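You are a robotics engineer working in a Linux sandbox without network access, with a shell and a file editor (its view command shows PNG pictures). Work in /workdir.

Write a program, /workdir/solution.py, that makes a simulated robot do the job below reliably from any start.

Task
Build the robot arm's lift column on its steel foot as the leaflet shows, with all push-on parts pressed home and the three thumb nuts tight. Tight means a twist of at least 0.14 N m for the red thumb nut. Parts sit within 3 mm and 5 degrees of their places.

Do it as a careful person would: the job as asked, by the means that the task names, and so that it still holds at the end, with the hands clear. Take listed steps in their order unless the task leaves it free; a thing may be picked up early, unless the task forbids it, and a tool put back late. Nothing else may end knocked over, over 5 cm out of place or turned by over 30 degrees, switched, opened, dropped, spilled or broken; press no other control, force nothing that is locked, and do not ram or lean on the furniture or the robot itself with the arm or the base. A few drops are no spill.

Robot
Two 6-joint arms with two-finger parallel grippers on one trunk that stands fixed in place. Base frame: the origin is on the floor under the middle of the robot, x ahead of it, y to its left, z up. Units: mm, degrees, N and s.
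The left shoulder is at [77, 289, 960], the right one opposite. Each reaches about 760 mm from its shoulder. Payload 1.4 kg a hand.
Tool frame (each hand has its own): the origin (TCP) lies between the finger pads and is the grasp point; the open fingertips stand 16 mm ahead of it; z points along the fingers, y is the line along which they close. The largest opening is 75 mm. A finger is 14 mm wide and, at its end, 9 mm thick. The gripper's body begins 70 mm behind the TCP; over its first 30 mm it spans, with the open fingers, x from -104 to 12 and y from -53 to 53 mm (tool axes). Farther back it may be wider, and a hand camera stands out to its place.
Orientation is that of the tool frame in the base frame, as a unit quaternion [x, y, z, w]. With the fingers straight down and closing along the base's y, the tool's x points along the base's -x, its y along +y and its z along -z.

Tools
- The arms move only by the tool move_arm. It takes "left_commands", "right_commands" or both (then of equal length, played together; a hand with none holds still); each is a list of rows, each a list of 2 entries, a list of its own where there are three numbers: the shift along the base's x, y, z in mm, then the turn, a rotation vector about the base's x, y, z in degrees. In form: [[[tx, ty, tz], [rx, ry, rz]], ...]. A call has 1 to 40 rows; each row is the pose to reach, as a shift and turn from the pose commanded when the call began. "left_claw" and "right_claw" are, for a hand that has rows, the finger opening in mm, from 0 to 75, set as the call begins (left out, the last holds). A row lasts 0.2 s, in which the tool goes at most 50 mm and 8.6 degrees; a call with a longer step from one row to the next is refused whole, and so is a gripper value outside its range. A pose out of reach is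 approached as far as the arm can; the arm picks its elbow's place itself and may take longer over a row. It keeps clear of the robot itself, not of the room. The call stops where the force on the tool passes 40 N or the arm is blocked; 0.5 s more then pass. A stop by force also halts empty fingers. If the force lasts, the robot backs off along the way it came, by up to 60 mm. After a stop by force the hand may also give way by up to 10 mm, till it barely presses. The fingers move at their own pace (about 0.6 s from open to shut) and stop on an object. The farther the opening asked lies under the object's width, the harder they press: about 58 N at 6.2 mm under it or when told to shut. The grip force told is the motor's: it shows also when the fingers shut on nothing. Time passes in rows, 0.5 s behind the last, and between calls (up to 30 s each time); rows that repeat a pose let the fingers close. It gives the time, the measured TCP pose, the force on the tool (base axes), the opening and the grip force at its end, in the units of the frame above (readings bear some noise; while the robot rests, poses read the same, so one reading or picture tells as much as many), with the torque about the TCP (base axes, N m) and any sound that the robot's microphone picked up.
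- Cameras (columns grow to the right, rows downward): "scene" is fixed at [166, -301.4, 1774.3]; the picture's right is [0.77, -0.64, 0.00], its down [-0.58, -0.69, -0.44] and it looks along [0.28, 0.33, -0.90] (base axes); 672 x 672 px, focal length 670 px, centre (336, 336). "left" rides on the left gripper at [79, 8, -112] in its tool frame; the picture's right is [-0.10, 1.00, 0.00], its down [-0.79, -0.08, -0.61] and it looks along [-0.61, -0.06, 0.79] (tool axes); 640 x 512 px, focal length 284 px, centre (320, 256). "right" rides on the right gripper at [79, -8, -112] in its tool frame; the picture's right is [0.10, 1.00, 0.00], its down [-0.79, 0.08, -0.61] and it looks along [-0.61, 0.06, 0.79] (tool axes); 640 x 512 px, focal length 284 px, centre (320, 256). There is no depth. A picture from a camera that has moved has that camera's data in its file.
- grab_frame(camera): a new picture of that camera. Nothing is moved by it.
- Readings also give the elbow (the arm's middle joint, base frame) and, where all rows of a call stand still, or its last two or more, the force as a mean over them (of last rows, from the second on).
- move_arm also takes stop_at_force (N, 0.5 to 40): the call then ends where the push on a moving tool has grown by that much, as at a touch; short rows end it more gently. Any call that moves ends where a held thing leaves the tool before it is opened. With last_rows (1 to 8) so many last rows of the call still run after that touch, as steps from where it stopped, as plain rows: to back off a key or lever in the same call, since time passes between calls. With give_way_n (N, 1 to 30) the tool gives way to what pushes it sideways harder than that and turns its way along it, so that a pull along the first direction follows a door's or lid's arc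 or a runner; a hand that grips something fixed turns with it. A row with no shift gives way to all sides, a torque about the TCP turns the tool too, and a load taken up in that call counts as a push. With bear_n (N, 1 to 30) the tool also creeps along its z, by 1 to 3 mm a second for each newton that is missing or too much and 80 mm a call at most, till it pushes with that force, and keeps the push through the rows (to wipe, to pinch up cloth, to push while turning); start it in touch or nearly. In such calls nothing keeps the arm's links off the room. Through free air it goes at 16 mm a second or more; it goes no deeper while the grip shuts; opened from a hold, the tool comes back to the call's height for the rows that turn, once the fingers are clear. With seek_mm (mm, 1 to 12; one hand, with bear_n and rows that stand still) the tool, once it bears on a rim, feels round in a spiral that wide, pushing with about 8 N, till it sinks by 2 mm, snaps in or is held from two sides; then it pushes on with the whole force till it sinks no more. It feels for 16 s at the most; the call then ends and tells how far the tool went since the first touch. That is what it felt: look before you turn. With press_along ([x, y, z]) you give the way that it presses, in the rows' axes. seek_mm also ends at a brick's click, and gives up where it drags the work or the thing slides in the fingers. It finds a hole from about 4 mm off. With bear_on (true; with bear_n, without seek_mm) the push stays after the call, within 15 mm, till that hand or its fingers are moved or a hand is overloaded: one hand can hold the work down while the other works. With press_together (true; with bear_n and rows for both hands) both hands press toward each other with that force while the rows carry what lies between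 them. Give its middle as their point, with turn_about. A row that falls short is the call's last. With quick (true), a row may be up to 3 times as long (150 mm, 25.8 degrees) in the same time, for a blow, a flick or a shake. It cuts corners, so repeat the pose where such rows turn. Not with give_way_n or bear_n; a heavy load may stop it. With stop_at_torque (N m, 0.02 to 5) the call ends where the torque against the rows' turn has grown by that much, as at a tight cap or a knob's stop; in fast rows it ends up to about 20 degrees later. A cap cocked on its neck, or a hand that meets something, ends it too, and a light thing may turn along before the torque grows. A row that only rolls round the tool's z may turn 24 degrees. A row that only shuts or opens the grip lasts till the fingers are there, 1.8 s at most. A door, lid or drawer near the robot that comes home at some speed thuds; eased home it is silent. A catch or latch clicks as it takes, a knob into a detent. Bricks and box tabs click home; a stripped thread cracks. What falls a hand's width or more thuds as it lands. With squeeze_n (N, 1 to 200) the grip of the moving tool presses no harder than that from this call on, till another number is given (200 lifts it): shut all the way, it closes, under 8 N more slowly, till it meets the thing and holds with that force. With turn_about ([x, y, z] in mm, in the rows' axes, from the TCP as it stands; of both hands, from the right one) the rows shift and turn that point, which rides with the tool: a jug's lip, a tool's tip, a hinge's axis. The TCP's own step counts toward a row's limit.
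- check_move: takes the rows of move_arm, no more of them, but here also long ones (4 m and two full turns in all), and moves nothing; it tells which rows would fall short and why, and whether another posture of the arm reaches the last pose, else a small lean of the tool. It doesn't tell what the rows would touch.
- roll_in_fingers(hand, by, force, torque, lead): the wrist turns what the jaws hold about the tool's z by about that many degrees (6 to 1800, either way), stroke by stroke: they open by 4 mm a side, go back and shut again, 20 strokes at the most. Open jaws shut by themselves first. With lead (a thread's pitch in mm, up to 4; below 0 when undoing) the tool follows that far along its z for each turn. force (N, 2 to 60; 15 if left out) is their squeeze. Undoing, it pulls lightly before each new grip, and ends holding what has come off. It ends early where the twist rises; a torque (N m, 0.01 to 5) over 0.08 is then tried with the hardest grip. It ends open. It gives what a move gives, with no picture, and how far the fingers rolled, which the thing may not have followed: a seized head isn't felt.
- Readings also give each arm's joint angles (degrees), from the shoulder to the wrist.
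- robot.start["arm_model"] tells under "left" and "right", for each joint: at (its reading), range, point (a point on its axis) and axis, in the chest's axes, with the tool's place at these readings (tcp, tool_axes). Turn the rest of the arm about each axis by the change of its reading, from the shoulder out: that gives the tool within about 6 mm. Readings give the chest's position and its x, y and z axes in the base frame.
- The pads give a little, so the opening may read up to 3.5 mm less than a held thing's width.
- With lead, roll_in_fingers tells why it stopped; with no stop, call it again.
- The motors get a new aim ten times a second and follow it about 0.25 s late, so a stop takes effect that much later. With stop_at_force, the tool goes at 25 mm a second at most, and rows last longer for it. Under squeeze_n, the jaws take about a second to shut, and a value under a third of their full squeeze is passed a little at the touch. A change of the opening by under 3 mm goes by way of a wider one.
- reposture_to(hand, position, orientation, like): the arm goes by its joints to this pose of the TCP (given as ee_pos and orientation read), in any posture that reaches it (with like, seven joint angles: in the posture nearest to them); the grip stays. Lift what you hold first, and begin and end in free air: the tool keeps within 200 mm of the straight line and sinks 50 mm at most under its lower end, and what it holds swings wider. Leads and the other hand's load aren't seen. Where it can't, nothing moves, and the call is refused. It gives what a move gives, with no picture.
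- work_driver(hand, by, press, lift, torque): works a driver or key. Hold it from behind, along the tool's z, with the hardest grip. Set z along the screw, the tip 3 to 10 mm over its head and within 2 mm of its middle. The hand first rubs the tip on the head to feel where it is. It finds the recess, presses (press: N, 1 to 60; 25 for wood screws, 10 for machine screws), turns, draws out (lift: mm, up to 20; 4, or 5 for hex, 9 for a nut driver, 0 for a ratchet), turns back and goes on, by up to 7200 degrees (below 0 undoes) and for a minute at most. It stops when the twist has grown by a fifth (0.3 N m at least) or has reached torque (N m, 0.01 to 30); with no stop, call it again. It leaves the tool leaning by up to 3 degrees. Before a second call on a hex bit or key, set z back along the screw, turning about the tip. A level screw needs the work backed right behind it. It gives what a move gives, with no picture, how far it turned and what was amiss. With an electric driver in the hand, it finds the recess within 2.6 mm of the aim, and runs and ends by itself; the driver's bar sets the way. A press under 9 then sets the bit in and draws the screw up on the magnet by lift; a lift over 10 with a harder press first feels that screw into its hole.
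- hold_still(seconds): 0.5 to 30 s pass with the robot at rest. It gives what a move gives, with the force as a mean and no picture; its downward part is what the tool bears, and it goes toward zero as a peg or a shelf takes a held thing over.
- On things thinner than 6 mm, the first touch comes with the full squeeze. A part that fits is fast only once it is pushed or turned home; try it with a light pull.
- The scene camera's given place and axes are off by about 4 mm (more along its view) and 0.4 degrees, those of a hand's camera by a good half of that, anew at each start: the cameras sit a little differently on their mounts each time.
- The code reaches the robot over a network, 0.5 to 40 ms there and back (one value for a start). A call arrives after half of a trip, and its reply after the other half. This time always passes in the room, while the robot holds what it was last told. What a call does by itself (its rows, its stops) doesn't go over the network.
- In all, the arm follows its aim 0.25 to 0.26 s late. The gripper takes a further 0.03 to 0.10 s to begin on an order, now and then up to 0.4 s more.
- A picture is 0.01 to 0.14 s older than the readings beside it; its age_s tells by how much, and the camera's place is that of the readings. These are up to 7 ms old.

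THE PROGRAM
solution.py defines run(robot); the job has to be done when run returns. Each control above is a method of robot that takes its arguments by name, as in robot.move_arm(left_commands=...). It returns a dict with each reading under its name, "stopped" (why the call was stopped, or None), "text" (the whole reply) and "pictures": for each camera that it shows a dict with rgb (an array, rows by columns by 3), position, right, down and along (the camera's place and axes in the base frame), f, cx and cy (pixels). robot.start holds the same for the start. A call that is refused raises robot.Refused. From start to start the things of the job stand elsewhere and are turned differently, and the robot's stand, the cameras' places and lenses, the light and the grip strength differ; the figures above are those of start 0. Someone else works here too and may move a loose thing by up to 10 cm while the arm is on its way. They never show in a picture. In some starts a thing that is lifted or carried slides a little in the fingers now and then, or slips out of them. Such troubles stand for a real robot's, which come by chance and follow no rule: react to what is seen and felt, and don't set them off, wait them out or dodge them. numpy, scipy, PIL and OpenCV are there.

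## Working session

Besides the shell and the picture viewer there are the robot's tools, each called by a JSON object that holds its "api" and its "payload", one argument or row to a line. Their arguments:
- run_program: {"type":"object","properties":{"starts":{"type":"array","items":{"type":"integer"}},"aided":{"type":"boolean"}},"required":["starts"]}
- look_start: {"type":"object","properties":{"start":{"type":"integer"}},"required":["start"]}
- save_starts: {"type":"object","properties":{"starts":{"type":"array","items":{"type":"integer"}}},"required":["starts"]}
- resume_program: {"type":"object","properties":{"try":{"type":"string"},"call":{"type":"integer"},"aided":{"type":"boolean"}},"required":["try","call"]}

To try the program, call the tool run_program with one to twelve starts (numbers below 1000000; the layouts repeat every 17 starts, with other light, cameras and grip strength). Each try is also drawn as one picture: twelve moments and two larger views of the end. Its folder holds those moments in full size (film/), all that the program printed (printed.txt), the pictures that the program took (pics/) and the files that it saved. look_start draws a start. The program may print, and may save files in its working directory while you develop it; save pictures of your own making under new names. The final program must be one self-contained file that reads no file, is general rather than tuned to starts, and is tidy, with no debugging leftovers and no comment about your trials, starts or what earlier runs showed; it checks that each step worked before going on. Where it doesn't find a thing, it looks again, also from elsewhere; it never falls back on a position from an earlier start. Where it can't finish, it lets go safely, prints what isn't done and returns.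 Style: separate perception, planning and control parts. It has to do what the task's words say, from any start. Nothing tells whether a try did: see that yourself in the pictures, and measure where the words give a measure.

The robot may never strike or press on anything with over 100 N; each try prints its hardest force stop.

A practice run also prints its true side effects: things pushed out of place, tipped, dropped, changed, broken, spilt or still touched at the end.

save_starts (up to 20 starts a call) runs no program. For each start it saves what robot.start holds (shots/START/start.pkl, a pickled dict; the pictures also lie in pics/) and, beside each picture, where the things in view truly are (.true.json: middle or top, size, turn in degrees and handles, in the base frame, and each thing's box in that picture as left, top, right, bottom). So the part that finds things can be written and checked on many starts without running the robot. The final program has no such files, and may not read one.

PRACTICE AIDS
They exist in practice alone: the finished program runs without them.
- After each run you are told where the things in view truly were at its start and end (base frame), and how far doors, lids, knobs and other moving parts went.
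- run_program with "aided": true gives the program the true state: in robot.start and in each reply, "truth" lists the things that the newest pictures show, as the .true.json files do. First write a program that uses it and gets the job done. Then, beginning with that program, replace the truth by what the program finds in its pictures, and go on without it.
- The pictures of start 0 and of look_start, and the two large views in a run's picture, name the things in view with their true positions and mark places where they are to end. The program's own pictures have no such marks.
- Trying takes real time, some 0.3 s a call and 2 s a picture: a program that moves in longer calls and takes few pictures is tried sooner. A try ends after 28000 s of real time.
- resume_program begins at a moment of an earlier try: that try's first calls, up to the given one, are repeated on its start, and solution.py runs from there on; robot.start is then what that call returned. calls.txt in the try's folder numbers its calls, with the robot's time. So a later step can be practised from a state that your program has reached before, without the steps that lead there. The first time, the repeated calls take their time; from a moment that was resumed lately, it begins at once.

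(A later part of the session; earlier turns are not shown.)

```bash
cd /workdir; cat src/70_* src/75_* src/80_*
```

```text
# ======================================================================================
# Control: the arms
# ======================================================================================

class Trouble(Exception):
    """A step didn't go as planned; it may be tried again."""


class Slipped(Trouble):
    """The held part has left the hand, above this place."""

    def __init__(self, place):
        super().__init__("it slipped out of the fingers")
        self.place = place


class Failure(Exception):
    """A step can't be done."""


@dataclass
class Load:
    """What a hand holds: the thing as it lay, the grip, and the thing's pose in the tool frame,
    as it was gripped and as it was last seen."""
    thing: Thing
    grip: Grip
    gripped: np.ndarray
    place: np.ndarray


class Arm:
    """One arm. The robot reads and takes poses as its motors have them; this class converts
    between those and true poses by the calibrated errors."""

    def __init__(self, robot, name):
        self.robot, self.name, self.side = robot, name, SIDES[name]
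        self.errors = np.zeros(len(ARM_ERROR_SPREAD))
        self.reply = robot.start
        self.aim = self.read_pose
        self.play = 0
        self.load = None
        self.sounds = ""
        picture = robot.start["pictures"][name]
        self.read_mounts = [inv(self.read_pose) @ camera_pose(picture)]
        self.seen_mount = fit_mount(picture, self.read_mounts[0], round(self.opening))[0]

    def reading(self, what):
        return np.array(self.reply[f"{self.name}_{what}"])

    @property
    def read_pose(self):
        return pose(self.reading("ee_pos"), Rotation.from_quat(self.reading("orientation")).as_matrix())

    @property
    def opening(self):
        return float(self.reading("grip_width"))

    @property
    def pose(self):
        return self.true_pose(inverse(self.side, self.read_pose)[0], self.play, self.errors)

    @property
    def posture(self):
        return inverse(self.side, self.pose)[0]

    @property
    def cargo(self):
        """Points all over what the hand holds, tool frame."""
        return None if self.load is None else apply(self.load.place, self.load.thing.kind.shape.surface)

    def mount(self, errors=None):
        return nudge(self.seen_mount, (self.errors if errors is None else errors)[..., 12:])

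    def base_error(self, errors):
        base = pose(shoulder(self.side))
        return nudge(base, errors[..., 6:12]) @ inv(base)

    def true_pose(self, motors, play, errors):
        links = motors + errors[..., :6] + sag(self.side, motors) - [BASE_PLAY * play, 0, 0, 0, 0, 0]
        return self.base_error(errors) @ forward(self.side, links)

    def motors_for(self, T):
        links, slack = inverse(self.side, inv(self.base_error(self.errors)) @ T)
        motors = links - self.errors[:6] - sag(self.side, links)
        return motors, np.minimum(slack + 5, inverse(self.side, forward(self.side, motors))[1])

    def solve(self, T):
        """The postures for true poses, as the planner sees them, and the slack left at each."""
        q, slack = inverse(self.side, T)
        return q, np.minimum(slack + 1.5, self.motors_for(T)[1])

    def take(self, reply):
        """Notes the reply to a call. Tells why the call was cut short, if it was."""
        self.reply = reply
        self.listen(reply)
        cut = reply["stopped"] or next((str(value) for key, value in reply.items() if "out of reach" in key), None)
        if cut:
            self.aim = self.read_pose
        if self.load and ("left the tool" in str(cut) or not self.grips(self.load.grip.width, 6)):
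            place, self.load = (self.pose @ self.load.place)[:3, 3], None
            raise Slipped(place)
        return cut

    def listen(self, reply):
        self.sounds += str(reply.get("heard") or "")

    @property
    def clicked(self):
        return "snap" in self.sounds or "click" in self.sounds

    def grips(self, width, within=3.5):
        """Whether the shut jaws have something of about this width between them."""
        return abs(self.opening + 1 - width) < within and self.opening > 1.5

    def send(self, aims, claw=None, **options):
        """Runs through poses as the motors have them."""
        if claw is not None:
            options[f"{self.name}_claw"] = float(np.clip(claw, 0, OPEN))
        while len(aims):
            turns = turn_vector(aims[:40, :3, :3] @ self.aim[:3, :3].T)
            n = max(1, np.argmax(np.r_[np.linalg.norm(turns, axis=1), 180] > 165))
            rows = np.stack([aims[:n, :3, 3] - self.aim[:3, 3], turns[:n]], 1)
            try:
                reply = self.robot.move_arm(**{f"{self.name}_commands": rows.round(3).tolist()}, **options)
            except self.robot.Refused as refusal:
                raise Trouble(f"a move was refused: {refusal}") from refusal
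            self.aim, aims = aims[n - 1], aims[n:]
            cut = self.take(reply)
            if cut:
                return cut
        return None

    def run(self, poses, pace=35.0, **options):
        """Follows true poses at up to pace mm a row, easing in and out."""
        motors = self.motors_for(poses)[0]
        held = inverse(self.side, self.read_pose)[0][0] - BASE_PLAY * self.play
        for row in motors:
            if abs(row[0] - held) > 0.1:
                self.play, held = np.sign(row[0] - held), row[0]
            row[0] += BASE_PLAY * self.play
        return self.drive(motors, pace, **options)

    def drive(self, motors, pace, **options):
        """Follows angles of the motors."""
        motors = np.vstack([inverse(self.side, self.aim)[0], motors.clip(*JOINT_RANGE.T)])
        poses = forward(self.side, motors)
        shifts = np.linalg.norm(np.diff(poses[:, :3, 3], axis=0), axis=1)
        turns = np.linalg.norm(turn_vector(poses[1:, :3, :3] @ np.swapaxes(poses[:-1, :3, :3], 1, 2)), axis=1)
        rows = np.r_[0, np.cumsum(np.maximum(shifts, 5 * turns) / pace + 1e-6)]
        n = int(rows[-1]) + 1
        marks = (np.arange(1, n + 1) if n < 3 else np.r_[np.arange(0.5, n), n]) / n * rows[-1]
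        return self.send(forward(self.side, np.stack([np.interp(marks, rows, q) for q in motors.T], 1)), **options)

    def trim(self):
        """In free air, moves the noted aim toward the reading, so that the next move makes up for the sag."""
        lag = gap(self.aim, self.read_pose)
        self.aim = nudge(self.aim, lag * np.interp(np.linalg.norm(lag[:3]), (1, 4), (0.5, 1)))

    def slide(self, T, pace=12.0, **options):
        """Goes straight through free air to the true pose T."""
        cut = self.run(line(self.pose, T), pace, **options)
        self.trim()
        return cut

    def settle(self, T, within=1.0):
        """Goes to T, and makes up for what the soft joints fell short of it."""
        for _ in range(3):
            self.slide(T, 6)
            error = gap(self.pose, T)
            if np.linalg.norm(error[:3]) < within and np.linalg.norm(error[3:]) < 0.7:
                break

    def bear(self, T, force, **options):
        """From a touch at T, pushes straight down with so many newtons."""
        motors = self.motors_for(T)[0] + [BASE_PLAY * self.play, 0, 0, 0, 0, 0]
        return self.drive(motors + overdrive(self.side, motors, (0, 0, -force)), 8, **options)

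    def take_hold(self, load):
        """Shuts the jaws; tells whether the load is between them."""
        self.send(self.aim[None], 0, squeeze_n=200)
        tell(self, "shut")  #dev
        self.load = load if self.grips(load.grip.width) else None
        return self.load is not None

    def let_go(self, opening):
        self.load = None
        self.send(self.aim[None], opening)
        self.trim()

    def look(self):
        reply = self.robot.grab_frame(camera=self.name)
        self.listen(reply)
        picture = reply["pictures"][self.name]
        view = View(picture, camera_pose(picture))
        view.arm, view.opening, view.play, view.read_camera = self, round(self.opening), self.play, view.camera
        if len(self.read_mounts) < 8:
            self.read_mounts.append(inv(self.read_pose) @ view.camera)
        return self.place_view(view)

    def place_view(self, view):
        """Sets a view's pose by the present calibration."""
        first = self.read_mounts[0]
        read_mount = nudge(first, np.mean([gap(first, other) for other in self.read_mounts], 0))
        view.joints = inverse(self.side, view.read_camera @ inv(read_mount))[0]
        view.set_tool(self.true_pose(view.joints, view.play, self.errors))
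        return view
class Hands:
    """Both arms at the bench: moves that keep clear of what is on it, and of each other."""

    def __init__(self, arms, bench):
        self.arms, self.bench = arms, bench

    def partner(self, arm):
        return self.arms[arm is self.arms[0]]

    def terrain(self, arm, sweep=()):
        """What an arm has to keep clear of, with its partner as it stands and at the tool poses of sweep."""
        other = self.partner(arm)
        hand = hand_points(other.side, round(other.opening))[::3]
        hand = hand if other.load is None else np.vstack([hand, other.cargo])
        postures = inverse(other.side, np.array([other.pose, *sweep]))[0]
        return self.bench.terrain(points=arm_points(other.side, postures, hand).reshape(-1, 3))

    def route(self, arm, T, opening):
        """The postures out of where the hand is, through free air, and in to T, each with a pace; or None."""
        terrain, widest = self.terrain(arm), max(arm.opening, opening)
        out = way_out(terrain, arm, arm.pose, arm.opening, widest, arm.cargo)
        back = way_out(terrain, arm, T, opening, widest, arm.cargo)[::-1]
        between = find_path(terrain, arm, out[-1], back[0], widest, arm.cargo)
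        return None if between is None else [(out, 18), (between, 30 if arm.load else 38), (back, 16)]

    def travel(self, arm, T, opening=None, first=True):
        """Takes the tool to T, and sets the opening on the way. If need be, the partner makes way."""
        opening = None if opening is None or abs(opening - arm.opening) < 1 else opening
        legs = self.route(arm, T, opening or arm.opening)
        if legs is None and first:
            self.park(self.partner(arm), first=False)
            legs = self.route(arm, T, opening or arm.opening)
        if legs is None:
            raise Trouble("there is no free way")
        for part, claw in [(legs, None)] if opening is None else [(legs[:1], None), (legs[1:2], opening), (legs[2:], None)]:
            postures = np.vstack([leg for leg, _ in part])
            if len(postures) > 1 or claw is not None:
                pace = np.concatenate([np.full(len(leg), pace) for leg, pace in part])
                cut = arm.run(forward(arm.side, postures), pace, claw=claw)
                arm.trim()
                if cut: tell(arm, "CUT")  #dev
                if cut and np.linalg.norm(gap(arm.pose, forward(arm.side, postures[-1]))[:3]) > 15:
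                    raise Trouble(f"the {arm.name} arm was stopped: {cut}")

    def park(self, arm, first=True):
        T = tool_at((270, 470 * arm.side, 1020), 39 * arm.side, 10)
        if np.linalg.norm(arm.pose[:3, 3] - T[:3, 3]) > 30:
            self.travel(arm, T, None if arm.load else OPEN, first)

    def observe(self, arm, kind, part, sweep=()):
        """Brings the other arm to where it best sees a part, clear of the sweep; returns that arm, or None."""
        other = self.partner(arm)
        blockers = self.bench.blockers() + [(hand_shape(round(arm.opening), arm.side), arm.pose, 1.0)]
        T = vantage(self.terrain(other, sweep), other, kind, part, blockers, (arm.pose @ arm.mount())[:3, 3])
        with suppress(Trouble):
            if T is not None:
                self.travel(other, T, OPEN, first=False)
                return other
        self.park(other, first=False)
        return None
# ======================================================================================
# Control: looking round
# ======================================================================================

OVERVIEW = [(400, 60), (330, 290), (600, 260), (600, 40), (330, -70)]
FOOT_VIEWS = [(45, 45, 280, 12, -15), (20, 25, 260, 12, 10), (-20, 25, 260, 5, -10), (-45, 45, 280, 12, 15), (80, 55, 290, 0, 0)]


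class Scout:
    """Finds out where things are, and keeps the arms calibrated by them."""

    def __init__(self, hands):
        self.hands, self.bench, self.views = hands, hands.bench, []

    def look_from(self, arm, T):
        self.hands.park(self.hands.partner(arm))
        self.hands.travel(arm, T, OPEN)
        return arm.look()

    def look_at(self, target, swing=0, nearest=190, arms=None):
        """A view of target by the nearer arm that can give one, or None."""
        for arm in arms or sorted(self.hands.arms, key=lambda arm: -arm.side * target[1]):
            T = overlook(self.bench.terrain(), arm, np.array(target), nearest, swing)
            if T is not None:
                with suppress(Trouble):
                    return self.look_from(arm, T)
        return None

    def note(self, view, angle=3, reach=9, without=None):
        """Takes the sightings of the foot and of the known things from a view, and calibrates anew."""
        bench = self.bench
        result = match_foot(view, bench.foot, angle, bench.built)
        if result.quality > 0.5 and result.edges > 250:
            sight(view, bench.stand, result.pose)
        for thing in bench.loose:
            others = bench.blockers(thing)
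            if thing is not without and view.coarseness(thing.pose) < 1.6 and showing([view], thing.kind, thing.pose, others):
                result = locate(view, thing.kind, thing.pose, reach, 4, others)
                if result.quality > 0.62:
                    sight(view, thing, result.pose)
        self.views.append(view)

    def calibrate(self):
        calibrate(self.hands.arms, self.views)

    def find_foot(self):
        """Takes an overview from high up, and finds the foot in it."""
        views = []
        for swing in (0, 35, -35):
            fresh = [self.look_at((x, y * arm.side, TABLE), swing, arms=[arm]) for arm in self.hands.arms for x, y in OVERVIEW]
            views += filter(None, fresh)
            for view in filter(None, fresh):
                result = spot_foot(view)
                if result and result.quality > 0.55 and result.edges > 500:
                    self.bench.stand = Thing(STAND, hinge(2, yaw_of(result.pose), (*result.pose[:2, 3], TABLE)))
                    self.bench.built = alone(FOOT)
                    return views
        raise Trouble("the foot can't be found")

    def survey(self):
        bench = self.bench
        overview = self.find_foot()
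        for view in overview:
            self.note(view, 8)
        self.calibrate()
        self.map_surroundings(overview)
        wanted = {kind: len(kind.seats) for kind in ORDER}
        doubtful = self.adopt(detect(overview, wanted, bench.bodies(), bench.mat), SURE)
        self.keep_clear(doubtful, wanted)
        views = list(overview)
        for arm in self.hands.arms[::-1]:
            terrain, bearing = bench.terrain(), bearing_from(arm, bench.foot[:3, 3])
            for swing, *more in FOOT_VIEWS:
                T = viewpoint(arm, bench.foot[:3, 3] + [0, 0, 90], bearing + swing, *more)
                q, slack = arm.solve(T)
                if slack > 4 and arm_room(terrain, arm.side, q, OPEN)[0] > ROOMY:
                    with suppress(Trouble):
                        views.append(self.look_from(arm, T))
                        self.note(views[-1], 4, 14)
            self.calibrate()
        self.gather(wanted, views, doubtful)
        self.map_surroundings(overview)
        bench.fixtures += [(CUP, raised(thing.pose, -SPINDLE.rest)) for thing in bench.loose if thing.kind is SPINDLE]
        for view in views:
            view.fade()

    def map_surroundings(self, views):
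        self.bench.mat = find_mat(views)
        leaflet, self.beyond = find_surroundings(views, self.bench.mat)
        self.bench.fixtures, self.bench.unseen = [leaflet], [self.beyond]

    def missing(self, wanted):
        counts = {kind: count - sum(thing.kind is kind for thing in self.bench.loose) for kind, count in wanted.items()}
        return {kind: count for kind, count in counts.items() if count > 0}

    def adopt(self, things, least):
        """Takes the things of at least this quality as known, and returns the others."""
        for thing in (thing for thing in things if thing.quality >= least):
            self.bench.loose.append(thing)
            for view, T in thing.seen:
                sight(view, thing, T)
        self.calibrate()
        return [thing for thing in things if thing.quality < least]

    def keep_clear(self, doubtful, wanted):
        """Makes the arms keep clear of whatever may be one of the things that aren't known yet."""
        missing, table = self.missing(wanted), pose((0, 0, TABLE))
        self.bench.unseen = [self.beyond] + [(thing.kind.shape, thing.pose) for thing in doubtful]
        self.bench.unseen += [(LOW_THINGS, table)] * bool(missing)
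        if SPINDLE in missing and not any(thing.kind is SPINDLE for thing in doubtful):
            self.bench.unseen.append((LOW_THINGS, raised(table, 90)))

    def gather(self, wanted, views, doubtful=(), hints=()):
        """Looks on, from near and from several sides, till so many loose things of each kind are known."""
        bench = self.bench
        for attempt, (swing, least) in enumerate(((0, 0.72), (45, 0.62), (-45, 0.55), (0, 0.5))):
            missing = self.missing(wanted)
            if not missing:
                break
            self.keep_clear(doubtful, wanted)
            targets = [*hints, *(thing.pose for thing in doubtful)]
            allowed = open_ground(bench.bodies() + [(thing.kind.shape, thing.pose) for thing in doubtful], bench.mat)
            for kind, count in missing.items():
                if views and sum(thing.kind is kind and thing.quality > 0.58 for thing in doubtful) < count:
                    targets += colour_peaks(views, kind, count + 1, allowed)
            if attempt == 2:
                targets += list(pose(grid(*(np.linspace(low + 50, high - 50, 4) for low, high in bench.mat.T), [TABLE])))
            fresh = []
            for T in sorted(targets, key=lambda T: T[1, 3]):
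                if not any(view.coarseness(T) < 0.95 for view in showing(fresh, BUSH, T, bench.blockers())):
                    fresh += filter(None, [self.look_at(T[:3, 3], swing)])
            for view in fresh:
                self.note(view, 3, 12)
            self.calibrate()
            views += fresh
            doubtful = self.adopt(detect(views, missing, bench.bodies(), bench.mat), least)
        self.bench.unseen = [self.beyond]
```

```bash
cd /workdir; cat src/85_* src/88_* src/90_*; cat dev/exp11.py dev/devkit.py dev/build.py
```

```text
# ======================================================================================
# Control: putting a held part on
# ======================================================================================

# Where a part that has met a rim is tried next, in mm from where the pictures put it. It is looked
# at anew before each round.
DITHER = [[(0, 0), (0, 0.9), (0.8, -0.5), (-0.8, -0.5)], [(0, 0), (0, -1.3), (1.1, 0.7), (-1.1, 0.7)],
          [(1.9, 0), (0, 1.9), (-1.9, 0), (0, -1.9), (1.4, 1.4), (-1.4, -1.4), (1.4, -1.4), (-1.4, 1.4)]]
SEATED = 2.2


class Insertion:
    """Slides the part that a hand holds on to its seat, while the other hand's camera watches.
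    Heights are those of the part above its seat; tool is the tool's pose for the seat itself."""

    def __init__(self, hands, plan):
        self.hands, self.bench, self.plan = hands, hands.bench, plan
        self.arm, self.load, self.goal = plan.arm, plan.arm.load, plan.goal
        self.kind, self.watcher = self.load.thing.kind, None
        self.tool = self.goal @ inv(self.load.place)

    @property
    def height(self):
        return self.arm.pose[2, 3] - self.tool[2, 3]

    def sweep(self):
        """The further poses that the tool will take."""
        return ()

    def run(self):
        arm, kind, level = self.arm, self.kind, self.kind.entry
        self.hands.travel(arm, raised(self.tool, level + HOVER))
        self.watcher = self.hands.observe(arm, kind, raised(self.goal, level + 4), self.sweep())
        for _ in range(3):
            arm.sounds, slip = "", None
            try:
                self.work_on([gate for gate in kind.gates if self.plan.drop + 4 < gate <= level])
            except Slipped as slipped:
                slip = slipped
            except Trouble:
                if self.withdraw():
                    raise
            self.release()
            height, sureness = self.inspect()
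            log("seen at", height, sureness, arm.sounds, "truth", truth_of(self.bench, arm.robot, kind, self.goal))  #dev
            if sureness < LIKELY and slip:
                raise slip
            if sureness < LIKELY or height < SEATED + 2 * arm.clicked:
                return
            self.regrip(height)
            level = height + 3
        raise Failure("it won't go home")

    def views(self, height):
        """A view from each hand, placed by the column's own edges."""
        views, part = [hand.look() for hand in (self.arm, self.watcher) if hand], raised(self.goal, height)
        before, quality = [view.tool for view in views], []  #dev
        for view in views:
            view.blockers += [(hand_shape(views[0].opening, self.arm.side), views[0].tool, 0.6)] * (view.arm is self.watcher)
            held = part if self.arm.load is None else views[0].tool @ self.load.place
            q = anchor(view, self.bench, part[:3, 3], [(self.kind.shape, held, 1.5)])
            quality.append(q)  #dev
        log("anchor", quality, *[(view.tool - T)[:3, 3] for view, T in zip(views, before)], end="")  #dev
        return views

    def sense(self, height):
        """Where the held part is seen, which is about so high."""
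        views, load = self.views(height), self.load
        held, slid = fit_held(views, self.bench, self.kind, load.gripped, load.grip.swivel)
        keep("sense", views, [(self.kind.name, held.pose)])  #dev
        if held.quality > 0.25:
            load.place = inv(views[0].tool) @ held.pose
            load.gripped = load.place if slid else load.gripped
        return views[0].tool @ load.place

    def align(self, height):
        """Brings the part right over its seat, at this height."""
        arm, terrain = self.arm, self.bench.terrain()
        for attempt in range(4):
            seen = self.sense(height)
            goal = self.goal if self.kind.symmetry else self.goal @ hinge(2, yaw_of(inv(self.goal) @ seen))
            off, self.tool = gap(raised(goal, height), seen), goal @ inv(seen) @ arm.pose
            log("off", off, "truth", truth_of(self.bench, arm.robot, self.kind, self.goal))  #dev
            q, slack = arm.solve(raised(goal @ inv(self.load.place), np.linspace(self.plan.drop + 2, height, 4)))
            if slack.min() < -1 or arm_room(terrain, arm.side, q, arm.opening, at_work=True).min() < 0:
                raise Trouble("it lies badly in the hand")
            if np.linalg.norm(off[:2]) < 1.5 and abs(off[2]) < 3 and np.linalg.norm(off[3:]) < 1.2:
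                break
            arm.settle(raised(self.tool, height))

    def shift(self, *heights, limit=14):
        """Goes straight up or down through these heights, till it meets something."""
        heights = [self.height, *heights]
        way = np.concatenate([np.linspace(a, b, int(abs(a - b) / 8) + 2)[1:] for a, b in zip(heights, heights[1:])])
        self.arm.run(raised(self.tool, way), 4.5, stop_at_force=limit)
        log(f"{heights[-1]:.0f}:{self.height:.1f}", (self.arm.pose - self.tool)[:2, 3], self.arm.reading("contact_force")[2], self.arm.sounds, end=";")  #dev

    def work_on(self, gates):
        for gate in gates:
            if gate != gates[0]:
                self.shift(gate + 5)
                if self.height > gate + 10:
                    return
            self.pass_gate(gate, look=gate == gates[0] or bool(self.kind.symmetry))
        self.finish()

    def pass_gate(self, gate, look):
        """Works the part past a rim: where it meets that, it is lifted and tried beside."""
        for offsets in DITHER:
            if look:
                self.align(gate + 4)
            centre, look = self.tool, True
            for offset in offsets:
                self.tool = pose((*offset, 0)) @ centre
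                if self.passes(gate):
                    return
                self.arm.run(raised(self.tool, np.array([self.height + 4, gate + 8])), 6, stop_at_force=14)
        raise Trouble("it doesn't find its way in")

    def passes(self, gate):
        self.shift(gate + 3, max(gate - 6, self.plan.drop))
        return self.height < gate - 3

    def finish(self):
        self.shift(self.plan.drop or -1.5)
        if not self.plan.drop and self.height < 6:
            self.press((12, 20, 30))

    def press(self, forces):
        """Presses harder and harder till the part clicks, or is found to rest on a rim."""
        for force in forces:
            if self.arm.clicked or (force > 12 and self.height > SEATED + 1):
                break
            self.arm.bear(self.tool, force)
            tell(self.arm, f"bear {force} at {self.height:.1f}", self.tool)  #dev
        home = self.arm.clicked or self.height < 0.5
        self.arm.bear(raised(self.tool, max(self.height, 0)), 0)
        return home

    def withdraw(self):
        """Lifts the part clear of the column; tells whether it came."""
        self.shift(self.kind.entry + HOVER)
        self.arm.trim()
        return self.height > self.kind.entry + 3

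    def release(self):
        above = min(self.height + 25, self.kind.entry + HOVER)
        self.arm.let_go(self.load.grip.width + RELEASE_SPARE)
        self.arm.slide(raised(self.tool, above))

    def inspect(self):
        views = self.views(0)
        keep("done", views, [(self.kind.name, self.goal)])  #dev
        return height_on_column(views, self.bench, self.kind, self.goal)

    def regrip(self, height):
        """Takes hold again of a part that has stuck on its way down."""
        self.shift(max(height, self.plan.drop), limit=10)
        if abs(self.height - height) > 6 or not self.arm.take_hold(self.load):
            raise Failure("it has stuck where the hand can't take it")


class PushOn(Insertion):
    """A part that has to be pressed till it clicks."""

    def passes(self, gate):
        return (super().passes(gate) or gate < 8) and self.press((6, 11, 17, 24))

    def finish(self):
        if not self.arm.clicked:
            self.press((11, 17, 24))


class ScrewOn(Insertion):
    """A nut, which the hand turns down stroke by stroke."""

    TWIST = 0.2
    angle = 0

    def turned(self, angles):
        """The tool's poses once it has gone round the stud by these angles."""
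        return self.goal @ hinge(2, angles) @ inv(self.goal) @ self.tool

    def sweep(self):
        return self.turned(-np.arange(0, self.plan.stroke + 1, 12))

    def swing(self, angle, height, wait=0, step=14, **options):
        """Takes the hand round the stud to an angle, after waiting for so many rows. Tells why it stopped short."""
        n = int(abs(angle - self.angle) / step) + 1
        poses = raised(self.turned(np.r_[np.full(wait + 1, self.angle), np.linspace(self.angle, angle, n + 1)[1:]]), height)
        cut = self.arm.send(forward(self.arm.side, self.arm.motors_for(poses)[0]), quick=step > 8, **options)
        self.angle = angle + wrap(yaw_of(self.arm.pose @ inv(poses[-1]))) * bool(cut)
        log(f"swing {self.angle:.0f} z {height:.1f}", (self.arm.pose - raised(self.turned(self.angle), height))[:3, 3], self.arm.reading("contact_force"), str(self.arm.reading("wrist_torque")[2]), self.arm.opening, str(cut or "")[17:70], self.arm.sounds)  #dev
        return cut

    def passes(self, gate):
        """Turns the nut on the stud's end, and tries by a light pull whether the thread has taken."""
        self.shift(gate + 3, THREAD_LENGTH - 2.5)
        self.swing(-self.plan.stroke, THREAD_LENGTH - 2.5, step=8)
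        before = self.height
        self.swing(self.angle, THREAD_LENGTH + 8, 1, 8)
        log("pull", before, self.height)  #dev
        if self.height < THREAD_LENGTH + 5:
            return True
        self.swing(0, THREAD_LENGTH + 8)
        return False

    def stroke(self, height, **options):
        self.swing(0, height + 0.5, 1, claw=self.load.grip.width + RELEASE_SPARE)
        return self.swing(-self.plan.stroke, height, claw=0, **options)

    def finish(self):
        """Runs the nut down with a light grip, then turns it till the twist has twice been reached."""
        lead, reached = self.plan.stroke / 360 * THREAD_PITCH, 0
        self.swing(self.angle, THREAD_LENGTH - 1, step=8)
        self.arm.load = None
        for height in np.arange(THREAD_LENGTH - 2 * lead, 0.2, -lead):
            self.stroke(height, wait=3, squeeze_n=18)
        for attempt in range(int(4 / lead)):
            cut = self.stroke(0, wait=5, step=6, squeeze_n=30 + 8 * (attempt * lead > 2), stop_at_torque=self.TWIST)
            reached = reached + 1 if "torque" in str(cut) else 0
            if reached == 2:
                break
        self.tool, self.angle = self.turned(self.angle), 0
        if reached < 2:
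            self.release()
            raise Failure("it doesn't get tight")


JOINTS = {"slides": Insertion, "clicks": PushOn, "screws": ScrewOn}
# ======================================================================================
# Control: fetching parts
# ======================================================================================

class Fitter:
    """Takes parts from the table and brings them to the column."""

    def __init__(self, hands, scout):
        self.hands, self.scout, self.bench = hands, scout, hands.bench
        self.last_seen = []

    def lose(self, thing, reason):
        self.bench.loose.remove(thing)
        self.last_seen.append(thing.pose)
        raise Trouble(reason)

    def pick(self, plan, thing):
        arm, kind, bench = plan.arm, thing.kind, self.bench
        self.hands.park(self.hands.partner(arm))
        expected = thing.pose @ hinge(2, plan.pick_turn)
        self.hands.travel(arm, raised(expected @ plan.hold, LIFT), pick_opening(plan.grip))
        view = arm.look()
        found = locate(view, kind, expected, 8, 6, bench.blockers(thing))
        log("pick fit", found.quality, gap(expected, found.pose)); keep("pick", [view], [(kind.name, found.pose)])  #dev
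        if found.quality < 0.5:
            self.lose(thing, "it isn't where it was")
        lying = Thing(kind, hinge(2, yaw_of(found.pose), found.pose[:3, 3]), relays=thing.relays)
        T = lying.pose @ plan.hold
        if np.linalg.norm(gap(expected @ plan.hold, T)) > 6:
            q, slack = arm.solve(raised(T, np.array([0, 15, LIFT])))
            if slack.min() < 0 or arm_room(bench.terrain(thing), arm.side, q, arm.opening, at_work=True).min() < 0:
                bench.loose[bench.loose.index(thing)] = lying
                raise Trouble("it has been moved")
        if arm.run(raised(T, np.array([LIFT * 0.7, 4])), 10, stop_at_force=12) and arm.pose[2, 3] > T[2, 3] + 7:
            tell(arm, "TOUCH", T)  #dev
            arm.slide(raised(T, LIFT))
            self.lose(thing, "something is in the way")
        arm.trim()
        arm.slide(T, 4)
        place = squared_up(inv(arm.pose) @ found.pose, inv(plan.hold), plan.grip.point)
        log("hold", gap(inv(plan.hold), place))  #dev
        if not arm.take_hold(Load(lying, plan.grip, place, place)):
            arm.let_go(pick_opening(plan.grip))
            arm.slide(raised(T, LIFT))
            self.lose(thing, "the fingers have missed it")
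        bench.loose.remove(thing)
        arm.slide(raised(T, LIFT))

    def set_down(self, arm, spot):
        """Puts the held part on the table."""
        load, T = arm.load, spot @ inv(arm.load.place)
        self.hands.travel(arm, raised(T, LIFT))
        arm.slide(raised(T, 6))
        arm.run(line(arm.pose, raised(T, -3)), 2.5, stop_at_force=8)
        tell(arm, "set down", T)  #dev
        part = arm.pose @ load.place
        self.bench.loose.append(Thing(load.thing.kind, hinge(2, yaw_of(part), (*part[:2, 3], spot[2, 3])), relays=load.thing.relays + 1))
        arm.let_go(pick_opening(load.grip))
        arm.slide(raised(T, LIFT))

    def put_back(self):
        for arm in self.hands.arms:
            if arm.load:
                self.hands.park(self.hands.partner(arm))
                self.set_down(arm, arm.load.thing.pose)

    def stock(self, kind, count):
        """The loose parts of a kind; if fewer than count are known, the others are looked for."""
        self.scout.gather({kind: count}, [], hints=self.last_seen)
        self.last_seen = []
        things = [thing for thing in self.bench.loose if thing.kind is kind]
        if not things:
            raise Failure("it can't be found")
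        return things

    def fit_part(self, kind, seat):
        bench, failed, reason = self.bench, [], None
        for _ in range(10):
            plan = None
            try:
                self.put_back()
                things = self.stock(kind, len(kind.seats) - kind.seats.index(seat))
                plan, thing, direct = plan_transfer(bench, self.hands.arms, things, bench.foot @ pose(seat), failed)
                if not thing:
                    raise Failure("it is out of reach")
                log("plan", direct, plan.arm.name, "merit", plan.merit, "tilt", plan.tilt, "grip", plan.grip.point, plan.grip.width, "drop", plan.drop, "stroke", plan.stroke, "heading", wrap(yaw_of(plan.goal @ plan.hold) - 180), "t", plan.arm.robot.clock)  #dev
                self.pick(plan, thing)
                if direct:
                    JOINTS[kind.joint](self.hands, plan).run()
                    bench.built.append((kind.shape, inv(bench.foot) @ plan.goal))
                    return
                self.set_down(plan.arm, plan.goal)
            except Trouble as trouble:
                log("TROUBLE", repr(trouble), where(trouble))  #dev
                reason = trouble
                if isinstance(trouble, Slipped):
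                    self.last_seen.append(hinge(2, 0, (*trouble.place[:2], TABLE)))
                elif plan and not self.last_seen:
                    failed.append(plan)
        raise Failure(f"it failed time and again: {reason}")
# ======================================================================================
# The job
# ======================================================================================

def run(robot):
    hands = Hands([Arm(robot, name) for name in SIDES], Bench())
    scout = Scout(hands)
    fitter, steps = Fitter(hands, scout), [(kind, seat) for kind in ORDER for seat in kind.seats]
    try:
        scout.survey()
        while steps:
            fitter.fit_part(*steps[0])
            steps.pop(0)
    except (Trouble, Failure) as reason:
        print(f"Stopped at the {steps[0][0].name}: {reason}.")
    with suppress(Trouble):
        fitter.put_back()
    for arm in hands.arms:
        with suppress(Trouble):
            hands.park(arm)
    print("Not fitted: " + ", ".join(kind.name for kind, _ in steps) + "." if steps else "The lift column is built.")
def run(robot):
    sys.stdout=open('log.txt','w',buffering=1); robot=Spy(robot)
    import os,glob
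    no=os.getcwd().split('start')[-1]; cfg=json.load(open('/workdir/dev/cfg.json')); cfg=cfg.get(no,cfg); i=-1
    try:
        if cfg.get('state'):
            S,robot.n=load_state(cfg['state'],robot)[:2]; H=S.hands
            for a in H.arms: a.reply=robot.start if 'left_ee_pos' in robot.start else a.reply; a.sounds=''
        else:
            H=Hands([Arm(robot,h) for h in SIDES],Bench()); S=Scout(H); S.survey()
            if robot.all: report(truth_bench(robot.all),H.bench.loose,H.bench.stand)
            else: print(len(H.bench.loose),'found')
        F=Fitter(H,S); STEPS=[(k,s) for k in ORDER for s in k.seats]
        for i in cfg['list'] if 'list' in cfg else range(*cfg['steps']):
            kind,seat=STEPS[i]; save_state(f'state{i}.pkl',(S,robot.n)); print('==',i,kind.name,seat,'call',robot.n,'t',robot.clock,'cpu',round(time.process_time()))
            F.fit_part(kind,seat)
            for v in S.views: v.fade()
            if robot.clock>cfg.get('until',9999): break
        for a in H.arms: H.park(a)
        save_state(f'state{i+1}.pkl',(S,robot.n)); print('== 99 end call',robot.n,'t',robot.clock)
    except Exception as e:
        print('ERR',repr(e)[:200],where(e),'t',robot.clock)
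        for v in S.views: v.fade()
        save_state('error.pkl',(S,robot.n))
import sys, pickle, time, traceback, json
np.set_printoptions(precision=2,suppress=True,linewidth=190)
LEAF=Shape(prisms=[box(t*0.5,200,-215,215,0,t*0.866+12) for t in range(0,300,12)])
class Spy:
    def __init__(s,robot):
        s.robot=robot; s.start=robot.start; s.Refused=robot.Refused; s.n=0; s.clock=0; s.truth=robot.start.get('truth',[]); s.all=list(s.truth)
    def __getattr__(s,name):
        def call(**kw):
            s.n+=1; r=getattr(s.robot,name)(**kw); s.clock=r.get('clock',s.clock); s.last=r; s.truth=r.get('truth',s.truth); s.all+=r.get('truth',[]) if name=='grab_frame' else []
            return r
        return call
def truth_pose(t,oy=0): return hinge(2,t.get('yaw',0),(*t['centre'][:2],TABLE))@pose([0,oy,0])
def azimuth(side,p): return np.degrees(np.arctan2(p[1]-300*side,p[0]-60))
def draw(view,items,scale=3,crop=None,color=(255,0,255)):
    x0,y0,x1,y1=crop or (0,0,view.rgb.shape[1],view.rgb.shape[0])
    im=cv2.resize(view.rgb[y0:y1,x0:x1],None,fx=scale,fy=scale,interpolation=cv2.INTER_CUBIC)
    for i,(sh,T) in enumerate(items):
        _,uv,_=view.outline(alone(sh),T,[(a,b,0) for a,b in items[:i]+items[i+1:]])
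        for u in uv: cv2.circle(im,(int(round(((u[0]-x0+.5)*scale-.5)*8)),int(round(((u[1]-y0+.5)*scale-.5)*8))),5,color if i==0 else (0,255,255),-1,cv2.LINE_AA,3)
    return im
def around(view,p,half):
    u=np.round(view.project(np.array([p],float))[0]).astype(int); h,w=view.rgb.shape[:2]
    x=int(np.clip(u[0]-half,0,w-2*half)); y=int(np.clip(u[1]-half,0,h-2*half)); return (x,y,x+2*half,y+2*half)
NAMES={'stepper motor':(MOTOR,3.5),'orange carriage':(CARRIAGE,-7),'white top plate':(PLATE,-29),'blue micro servo':(SERVO,0),'limit switch module':(SWITCH,0),'red-sealed ball bearing':(BEARING,0),
 'black bump stop':(STOP,0),'blue shaft coupler':(COUPLER,0),'yellow pinion':(PINION,0),'flanged rod bearing':(BUSH,0),'threaded spindle':(SPINDLE,0),'purple hand wheel':(WHEEL,0),'red thumb nut':(NUT,0)}
KINDS={k.name:k for k in list(globals().values()) if isinstance(k,Kind)}
def truth_add(b,truth):
    for t in truth:
        if t['name'] in NAMES:
            k,oy=NAMES[t['name']]; T=raised(truth_pose(t,oy),4*(k is SPINDLE))
            if t['foot_top_z'][0]<750 and np.linalg.norm(T[:2,3]-b.foot[:2,3])>70 and not any(x.kind is k and np.linalg.norm(x.pose[:2,3]-T[:2,3])<10 for x in b.loose): b.loose.append(Thing(k,T))
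def truth_bench(truth,b=None):
    tr={t['name']:t for t in truth}; b=b or Bench(); b.stand=Thing(STAND,truth_pose(tr['column foot'],-5)); b.built=alone(FOOT); sp=tr['threaded spindle']['centre']
    b.unseen=[(LEAF,pose([sp[0]+66,sp[1]+60,TABLE])),(CUP,pose([sp[0],sp[1],TABLE])),(Shape(prisms=[box(0,900,-790,sp[1]-400,0,235)]),pose([0,0,TABLE]))]
    truth_add(b,truth); b.mat=np.array([[-290,-269],[250,379]])+sp[:2]; return b
import io
class Pk(pickle.Pickler):
    def persistent_id(s,o):
        if isinstance(o,Spy): return ('robot',)
        if isinstance(o,type) and o.__module__==Spy.__module__: return ('class',o.__name__)
        if isinstance(o,Kind): return ('kind',o.name)
        if isinstance(o,Shape):
            for k in KINDS.values():
                if k.shape is o: return ('shape',k.name)
            if o is FOOT: return ('foot',)
def save_state(path,obj):
    with open(path,'wb') as f: Pk(f).dump(obj)
def load_state(path,robot=None):
    class U(pickle.Unpickler):
        def persistent_load(s,p): return globals()[p[1]] if p[0]=='class' else robot if p[0]=='robot' else FOOT if p[0]=='foot' else KINDS[p[1]] if p[0]=='kind' else KINDS[p[1]].shape
    return U(open(path,'rb')).load()
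def freeze(v):
    return dict(rgb=v.rgb,f=v.focal,centre=v.centre,camera=v.camera,tool=v.tool,opening=v.opening,side=v.arm.side)
def thaw(d):
    v=View(dict(rgb=d['rgb'],f=d['f'],cx=d['centre'][0]+.5,cy=d['centre'][1]+.5),d['camera'],[(hand_shape(d['opening']),d['tool'],1.2)]); v.tool=d['tool']; v.side=d['side']; v.opening=d['opening']; return v
def report(b,T,stand,every=False):
    G=stand.pose@inv(b.foot); out=[]; tr=[(x.kind,G@x.pose) for x in b.loose]; ds=[]
    for t in T:
        d=[(np.linalg.norm(P[:2,3]-t.pose[:2,3]),wrap(yaw_of(P)-yaw_of(t.pose),360/max(k.symmetry,1))*bool(k.symmetry)) for k,P in tr if k is t.kind]
        d=min(d) if d else (-1,0); other=[k.name[:6] for k,P in tr if k is not t.kind and np.linalg.norm(P[:2,3]-t.pose[:2,3])<15]
        o=f'{t.kind.name[:4]} {t.quality*100:.0f}'+(f' {d[0]:.0f}' if 0<=d[0]<15 else ' ?' if t.kind in (NUT,WHEEL) and not other else f' FALSE{other}{t.pose[:2,3].round()}')+(f'/{d[1]:.0f}' if abs(d[1])>4 else '')
        if every or t.quality<SURE or 'F' in o or '/' in o: out.append(o)
        if 0<=d[0]<15: ds.append(d[0])
    print('  ',len(T),'; '.join(out),'| err',np.round(np.percentile(ds or [0],(50,100)),1))
    m=[(k.name,P[:2,3].round().tolist()) for k,P in tr if not any(t.kind is k and np.linalg.norm(P[:2,3]-t.pose[:2,3])<15 for t in T)]
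    if m: print('   missed:',m)
KEPT=0
def keep(tag,views,items):
    global KEPT
    KEPT+=1
    pickle.dump(dict(tag=tag,views=[freeze(v) for v in views],items=[(n,T) for n,T in items]),open(f'k{KEPT:03d}_{tag}.pkl','wb')); print(f'  k{KEPT}')
def fmt(x):
    if isinstance(x,(float,np.floating)): return f'{x:.2f}' if abs(x)<2 else f'{x:.1f}'
    if isinstance(x,np.ndarray): return '['+' '.join(f'{v:.1f}' for v in x.ravel())+']'
    if isinstance(x,(tuple,list)): return '('+','.join(map(fmt,x))+')'
    return str(x)
def log(*a,end='\n'): print(' ',*map(fmt,a),end=end)
def tell(arm,tag='',T=None):
    log(tag,f'c{arm.robot.n}',*([] if T is None else ['d',(arm.pose-T)[:2,3]]),'F',arm.reading('contact_force'),'w',arm.opening,str(arm.reply['stopped'] or '')[:50],arm.sounds)
def truth_of(b,robot,kind,goal):
    out=[]; F=[t for t in robot.all if t['name']=='column foot']
    if not F: return out
    foot=truth_pose(F[-1],-5); seat=inv(b.foot)@goal
    for t in robot.truth:
        if t['name'] in NAMES and NAMES[t['name']][0] is kind and np.linalg.norm(np.array(t['centre'][:2])-foot[:2,3])<85:
            out.append((apply(inv(foot),[truth_pose(t,NAMES[t['name']][1])[:3,3]])[0][:2]-seat[:2,3],np.array(t['foot_top_z'])-TABLE-seat[2,3],round(wrap(t['yaw']-F[-1]['yaw'],180))*bool(kind.symmetry),t['tilt']))
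    return sorted(out,key=lambda o:np.linalg.norm(o[0]))[0] if out else ()
def where(e): return '>'.join(f'{f.f_code.co_name}:{n}' for f,n in traceback.walk_tb(e.__traceback__))
import glob,sys
def source(pattern='/workdir/src/[0-9]*.py'):
    return '\n\n'.join(open(f).read().rstrip('\n')+'\n' for f in sorted(glob.glob(pattern)))
if __name__=='__main__':
    open('/workdir/dev/lib.py','w').write(source())
    if len(sys.argv)>1:
        extra='' if sys.argv[1]=='final' else ''.join('\n\n'+open(f'/workdir/dev/{n}.py').read() for n in sys.argv[1:])
        open('/workdir/solution.py','w').write(source()+extra)
```

```bash
cd /workdir; cat dev/cfg.json; echo; ls runs | grep ^026; for r in runs/026*; do echo "## $r"; grep -E "^==|bear |seen at" $r/log.txt | sed -E 's/.*(bear [0-9]+ at [-0-9.]+).* F (\[[^]]*\]) w [0-9.]+ *(.*)/   \1 \2 \3/' | cut -c1-190; done | head -170
```

```text
{"steps": [0, 0], "55": {"list": [0, 2, 3, 13, 14, 18], "until": 520}, "56": {"list": [0, 2, 3, 13, 14, 18], "until": 520}, "52": {"list": [0, 2, 3, 13, 14, 18], "until": 520}, "67": {"list": [0, 2, 3, 13, 14, 18], "until": 520}, "57": {"list": [4, 5, 6, 7, 11, 12], "until": 520}, "58": {"list": [4, 5, 6, 7, 11, 12], "until": 520}, "63": {"list": [4, 5, 6, 7, 11, 12], "until": 520}, "59": {"list": [13, 15], "until": 520}, "60": {"list": [13, 16], "until": 520}, "61": {"list": [4, 5, 6, 7, 8, 9], "until": 520}}
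026_start52
026_start55
026_start56
026_start57
026_start58
026_start59
026_start60
026_start61
026_start63
026_start67
## runs/026_start52
== 0 stepper motor (0, 0, 8) call 36 t 74.9 cpu 26
   bear 12 at -1.8 [1.3 -0.4 2.9] 
   bear 20 at -2.9 [2.7 -1.4 8.5] 
   bear 30 at -3.0 [1.9 -1.6 8.3] 
  seen at -0.16 0.68  truth ([-0.5 -0.5],[0.0 60.0],0,0)
== 2 shaft coupler (0, 0, 56) call 69 t 128.7 cpu 34
   bear 6 at -0.5 [-0.6 -2.3 3.6] snap
  seen at 0.10 0.92 snap truth ([-0.3 0.0],[0.0 25.0],0,0)
== 3 spindle (0, 0, 69) call 93 t 170.0 cpu 41
   bear 6 at -0.5 [1.2 1.0 2.4] snap
  seen at 0.19 0.90 snap truth ([0.7 -0.0],[0.0 139.0],0,0)
== 13 top plate (0, 0, 175) call 118 t 210.2 cpu 46
   bear 12 at -1.8 [2.2 -2.1 13.0] 
   bear 20 at -3.2 [-2.7 2.2 15.3] 
   bear 30 at -6.6 [-1.2 1.5 23.9] 
  seen at 0.28 0.68  truth ([1.3 -0.0],[0.0 14.0],0,0)
== 14 ball bearing (0, 0, 185) call 161 t 259.9 cpu 55
  seen at 1.27 0.86  truth ([0.7 -0.0],[0.0 11.0],0,6)
== 18 hand wheel (0, 0, 196) call 185 t 294.6 cpu 62
   bear 6 at 2.7 [-3.2 -2.4 9.6] snap
  seen at 4.4 0.80 snap truth ()
   bear 11 at 2.1 [-0.4 -0.9 18.0] 
   bear 17 at 0.7 [-2.7 -1.7 22.1] 
   bear 24 at -4.5 [-1.9 -1.3 21.9] 
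  seen at 4.2 0.78  truth ()
   bear 11 at 2.5 [-1.5 -1.2 18.8] 
   bear 17 at 0.1 [-1.9 -1.9 22.2] 
   bear 24 at -4.3 [-1.2 -1.5 23.6] 
  seen at 4.2 0.77  truth ()
## runs/026_start55
== 0 stepper motor (0, 0, 8) call 38 t 79.1 cpu 31
  seen at 0.07 0.51  truth ([0.3 -0.5],[0.0 60.0],0,0)
== 2 shaft coupler (0, 0, 56) call 59 t 123.2 cpu 43
   bear 6 at -0.9 [-1.6 -1.4 7.0] snap
  seen at -0.28 0.85 snap truth ([0.2 -1.0],[0.0 25.0],0,0)
== 3 spindle (0, 0, 69) call 83 t 168.1 cpu 50
   bear 6 at -0.2 [1.2 1.1 6.6] snap
  seen at 0.08 0.91 snap truth ([0.2 -1.0],[0.0 139.0],0,0)
== 13 top plate (0, 0, 175) call 107 t 208.8 cpu 56
   bear 12 at -1.4 [-1.6 1.0 8.6] 
   bear 20 at -2.5 [0.5 -1.0 18.2] 
   bear 30 at -5.1 [-1.2 0.7 23.3] 
  seen at 0.35 0.65  truth ([0.2 0.0],[0.0 14.0],0,0)
== 14 ball bearing (0, 0, 185) call 138 t 251.4 cpu 62
  seen at 0.06 0.77  truth ([0.2 0.0],[0.0 8.0],0,0)
== 18 hand wheel (0, 0, 196) call 158 t 284.4 cpu 67
   bear 6 at 2.6 [-2.3 -2.8 10.4] snap
  seen at 3.8 0.76 snap truth ()
== 99 end call 182 t 330.3
## runs/026_start56
== 0 stepper motor (0, 0, 8) call 30 t 76.5 cpu 53
   bear 12 at -2.5 [2.0 1.2 9.2] 
   bear 20 at -3.3 [-1.9 -0.5 13.7] 
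   bear 30 at -4.5 [-1.0 -0.3 24.3] 
  seen at -0.45 0.87  truth ([-0.4 0.5],[0.0 60.0],0,0)
== 2 shaft coupler (0, 0, 56) call 66 t 143.1 cpu 68
   bear 6 at -1.1 [-3.6 -2.3 8.2] snap
  seen at 0.18 0.92 snap truth ([-0.3 0.0],[0.0 25.0],0,0)
== 3 spindle (0, 0, 69) call 90 t 181.6 cpu 74
   bear 6 at -0.9 [-1.6 -0.4 1.6] snap
  seen at 0.26 0.91 snap truth ([-0.3 0.0],[0.0 139.0],0,0)
== 13 top plate (0, 0, 175) call 113 t 217.0 cpu 79
   bear 12 at -2.1 [1.5 -1.6 11.2] 
   bear 20 at -3.6 [1.0 -2.2 19.2] 
   bear 30 at -6.9 [-1.4 0.4 24.5] 
  seen at 0.24 0.63  truth ([-0.3 -0.9],[0.0 14.0],1,0)
== 14 ball bearing (0, 0, 185) call 147 t 265.2 cpu 87
  seen at 1.78 0.84  truth ([-1.3 0.1],[0.0 11.0],0,6)
== 18 hand wheel (0, 0, 196) call 169 t 301.1 cpu 93
   bear 6 at 2.2 [0.6 0.6 14.2] snap
  seen at 4.3 0.80 snap truth ()
   bear 11 at 2.1 [0.0 1.4 17.7] 
   bear 17 at 0.6 [-0.7 0.0 22.1] 
   bear 24 at -2.4 [-0.9 0.2 26.1] 
  seen at 4.2 0.80  truth ()
   bear 11 at 1.5 [-1.2 -1.2 17.5] 
   bear 17 at 0.1 [-0.1 0.2 22.1] 
   bear 24 at -2.4 [-1.5 -0.2 25.8] 
  seen at 4.2 0.78  truth ()
## runs/026_start57
== 4 bump stop (0, 58, 75) call 39 t 98.3 cpu 54
   bear 12 at -2.1 [-1.5 0.9 11.9] 
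   bear 20 at -3.2 [-0.8 1.1 17.3] 
   bear 30 at -5.7 [2.0 1.6 24.1] 
  seen at -0.15 0.92  truth ([0.0 -0.0],[0.0 16.0],0,0)
== 5 bump stop (58, 0, 75) call 69 t 164.3 cpu 62
   bear 12 at -2.2 [-1.6 -2.3 9.2] 
   bear 20 at -3.9 [-1.6 0.6 16.2] 
   bear 30 at -7.6 [-0.6 1.5 26.3] 
  seen at 0.30 0.87  truth ([-0.0 0.0],[0.0 16.0],0,0)
== 6 bump stop (-58, 0, 75) call 99 t 213.2 cpu 70
  seen at -0.09 0.87  truth ([0.0 0.0],[0.0 16.0],0,0)
== 7 carriage (0, 0, 91) call 126 t 264.5 cpu 78
## runs/026_start58
== 4 bump stop (0, 58, 75) call 87 t 210.9 cpu 94
  seen at 0.26 0.87  truth ([0.3 0.1],[0.0 16.0],0,0)
== 5 bump stop (58, 0, 75) call 114 t 277.9 cpu 101
  seen at 0.25 0.81  truth ([-0.5 -0.0],[0.0 16.0],0,0)
== 6 bump stop (-58, 0, 75) call 143 t 327.0 cpu 111
  seen at 0.02 0.84  truth ([0.1 1.0],[0.0 16.0],0,0)
== 7 carriage (0, 0, 91) call 168 t 371.1 cpu 119
  seen at 0.25 0.93  truth ([0.9 0.1],[0.0 18.0],0,0)
== 11 servo (0, -52, 99) call 190 t 423.6 cpu 135
   bear 6 at -3.7 [-4.5 1.6 0.8] 
   bear 11 at -4.8 [3.4 -1.4 6.5] 
   bear 17 at -6.7 [2.3 -1.0 10.7] 
   bear 24 at -8.3 [-0.8 -1.0 18.1] 
   bear 11 at -5.4 [3.7 -2.4 6.4] 
   bear 17 at -7.3 [-2.5 2.3 10.7] 
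   bear 24 at -8.6 [-0.1 0.8 15.5] 
  seen at -1.22 0.79  truth ([-1.1 0.8],[0.0 32.0],-1,0)
== 12 pinion (0, -52, 126) call 220 t 469.8 cpu 141
   bear 6 at -4.5 [2.2 2.8 1.1] 
   bear 11 at -8.2 [-2.8 -2.3 0.2] 
   bear 17 at -11.5 [-3.3 -2.2 4.6] 
   bear 24 at -13.1 [-0.5 0.8 11.5] 
   bear 11 at -8.4 [1.3 1.6 2.0] 
   bear 17 at -11.1 [2.6 3.2 6.7] 
   bear 24 at -13.0 [1.4 3.5 12.1] 
  seen at -0.00 0.75  truth ([-0.1 0.9],[1.0 15.0],0,0)
== 99 end call 254 t 528.4
## runs/026_start59
== 13 top plate (0, 0, 175) call 35 t 80.7 cpu 32
   bear 12 at -3.1 [2.9 -1.4 11.4] 
   bear 20 at -4.9 [2.0 -0.4 16.4] 
   bear 30 at -8.9 [-1.8 0.0 21.2] 
  seen at -0.08 0.67  truth ([1.0 -1.0],[0.0 14.0],0,0)
== 15 thumb nut (0, 58, 185) call 70 t 123.2 cpu 39
  seen at 0.56 0.88  truth ()
== 99 end call 139 t 310.5
## runs/026_start60
== 13 top plate (0, 0, 175) call 35 t 76.5 cpu 32
   bear 12 at -1.0 [4.0 -1.0 11.6] 
   bear 20 at -2.4 [-1.7 1.7 17.6] 
   bear 30 at -4.4 [3.0 -0.8 26.9] 
  seen at 0.16 0.72  truth ([-0.6 0.0],[0.0 14.0],0,0)
== 16 thumb nut (58, 0, 185) call 66 t 115.7 cpu 39
## runs/026_start61
== 4 bump stop (0, 58, 75) call 33 t 66.4 cpu 25
  seen at -0.31 0.97  truth ([0.0 -1.0],[0.0 16.0],0,0)
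== 5 bump stop (58, 0, 75) call 59 t 107.0 cpu 33
  seen at -0.16 0.84  truth ([0.0 0.0],[0.0 16.0],0,0)
== 6 bump stop (-58, 0, 75) call 83 t 147.1 cpu 42
  seen at 0.24 0.82  truth ([-0.0 0.0],[0.0 16.0],0,0)
== 7 carriage (0, 0, 91) call 107 t 191.2 cpu 53
  seen at 0.00 0.92  truth ([-1.0 0.0],[0.0 18.0],0,0)
== 8 rod bearing (0, 58, 93) call 130 t 231.3 cpu 62
   bear 12 at -1.0 [0.6 1.3 11.9] 
   bear 20 at -2.9 [0.5 1.9 17.8] 
   bear 30 at -7.5 [-0.5 0.3 21.6] 
  seen at -0.47 0.80  truth ([0.0 -0.0],[0.0 36.0],0,0)
== 9 rod bearing (58, 0, 93) call 162 t 279.9 cpu 69
   bear 12 at -1.2 [-2.9 -2.9 12.3] 
   bear 20 at -3.6 [-1.2 -1.5 21.3] 
   bear 30 at -8.8 [-0.3 -0.9 23.3] 
  seen at -0.10 0.67  truth ([0.0 0.0],[0.0 36.0],0,0)
== 99 end call 194 t 338.9
## runs/026_start63
== 4 bump stop (0, 58, 75) call 36 t 83.6 cpu 34
   bear 12 at -1.3 [-0.3 0.3 12.2] 
   bear 20 at -2.9 [-1.8 -0.5 18.8] 
   bear 30 at -5.4 [-1.8 -0.9 23.0] 
  seen at 1.38 0.86  truth ([-0.1 0.0],[0.0 16.0],0,0)
== 5 bump stop (58, 0, 75) call 62 t 126.6 cpu 44
  seen at -0.37 0.86  truth ([-0.1 -0.0],[0.0 16.0],0,0)
== 6 bump stop (-58, 0, 75) call 86 t 174.6 cpu 54
  seen at -0.74 0.92  truth ([-0.1 1.0],[0.0 16.0],0,0)
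== 7 carriage (0, 0, 91) call 109 t 212.0 cpu 62
  seen at 0.06 0.89  truth ([0.0 -0.0],[0.0 18.0],0,0)
```

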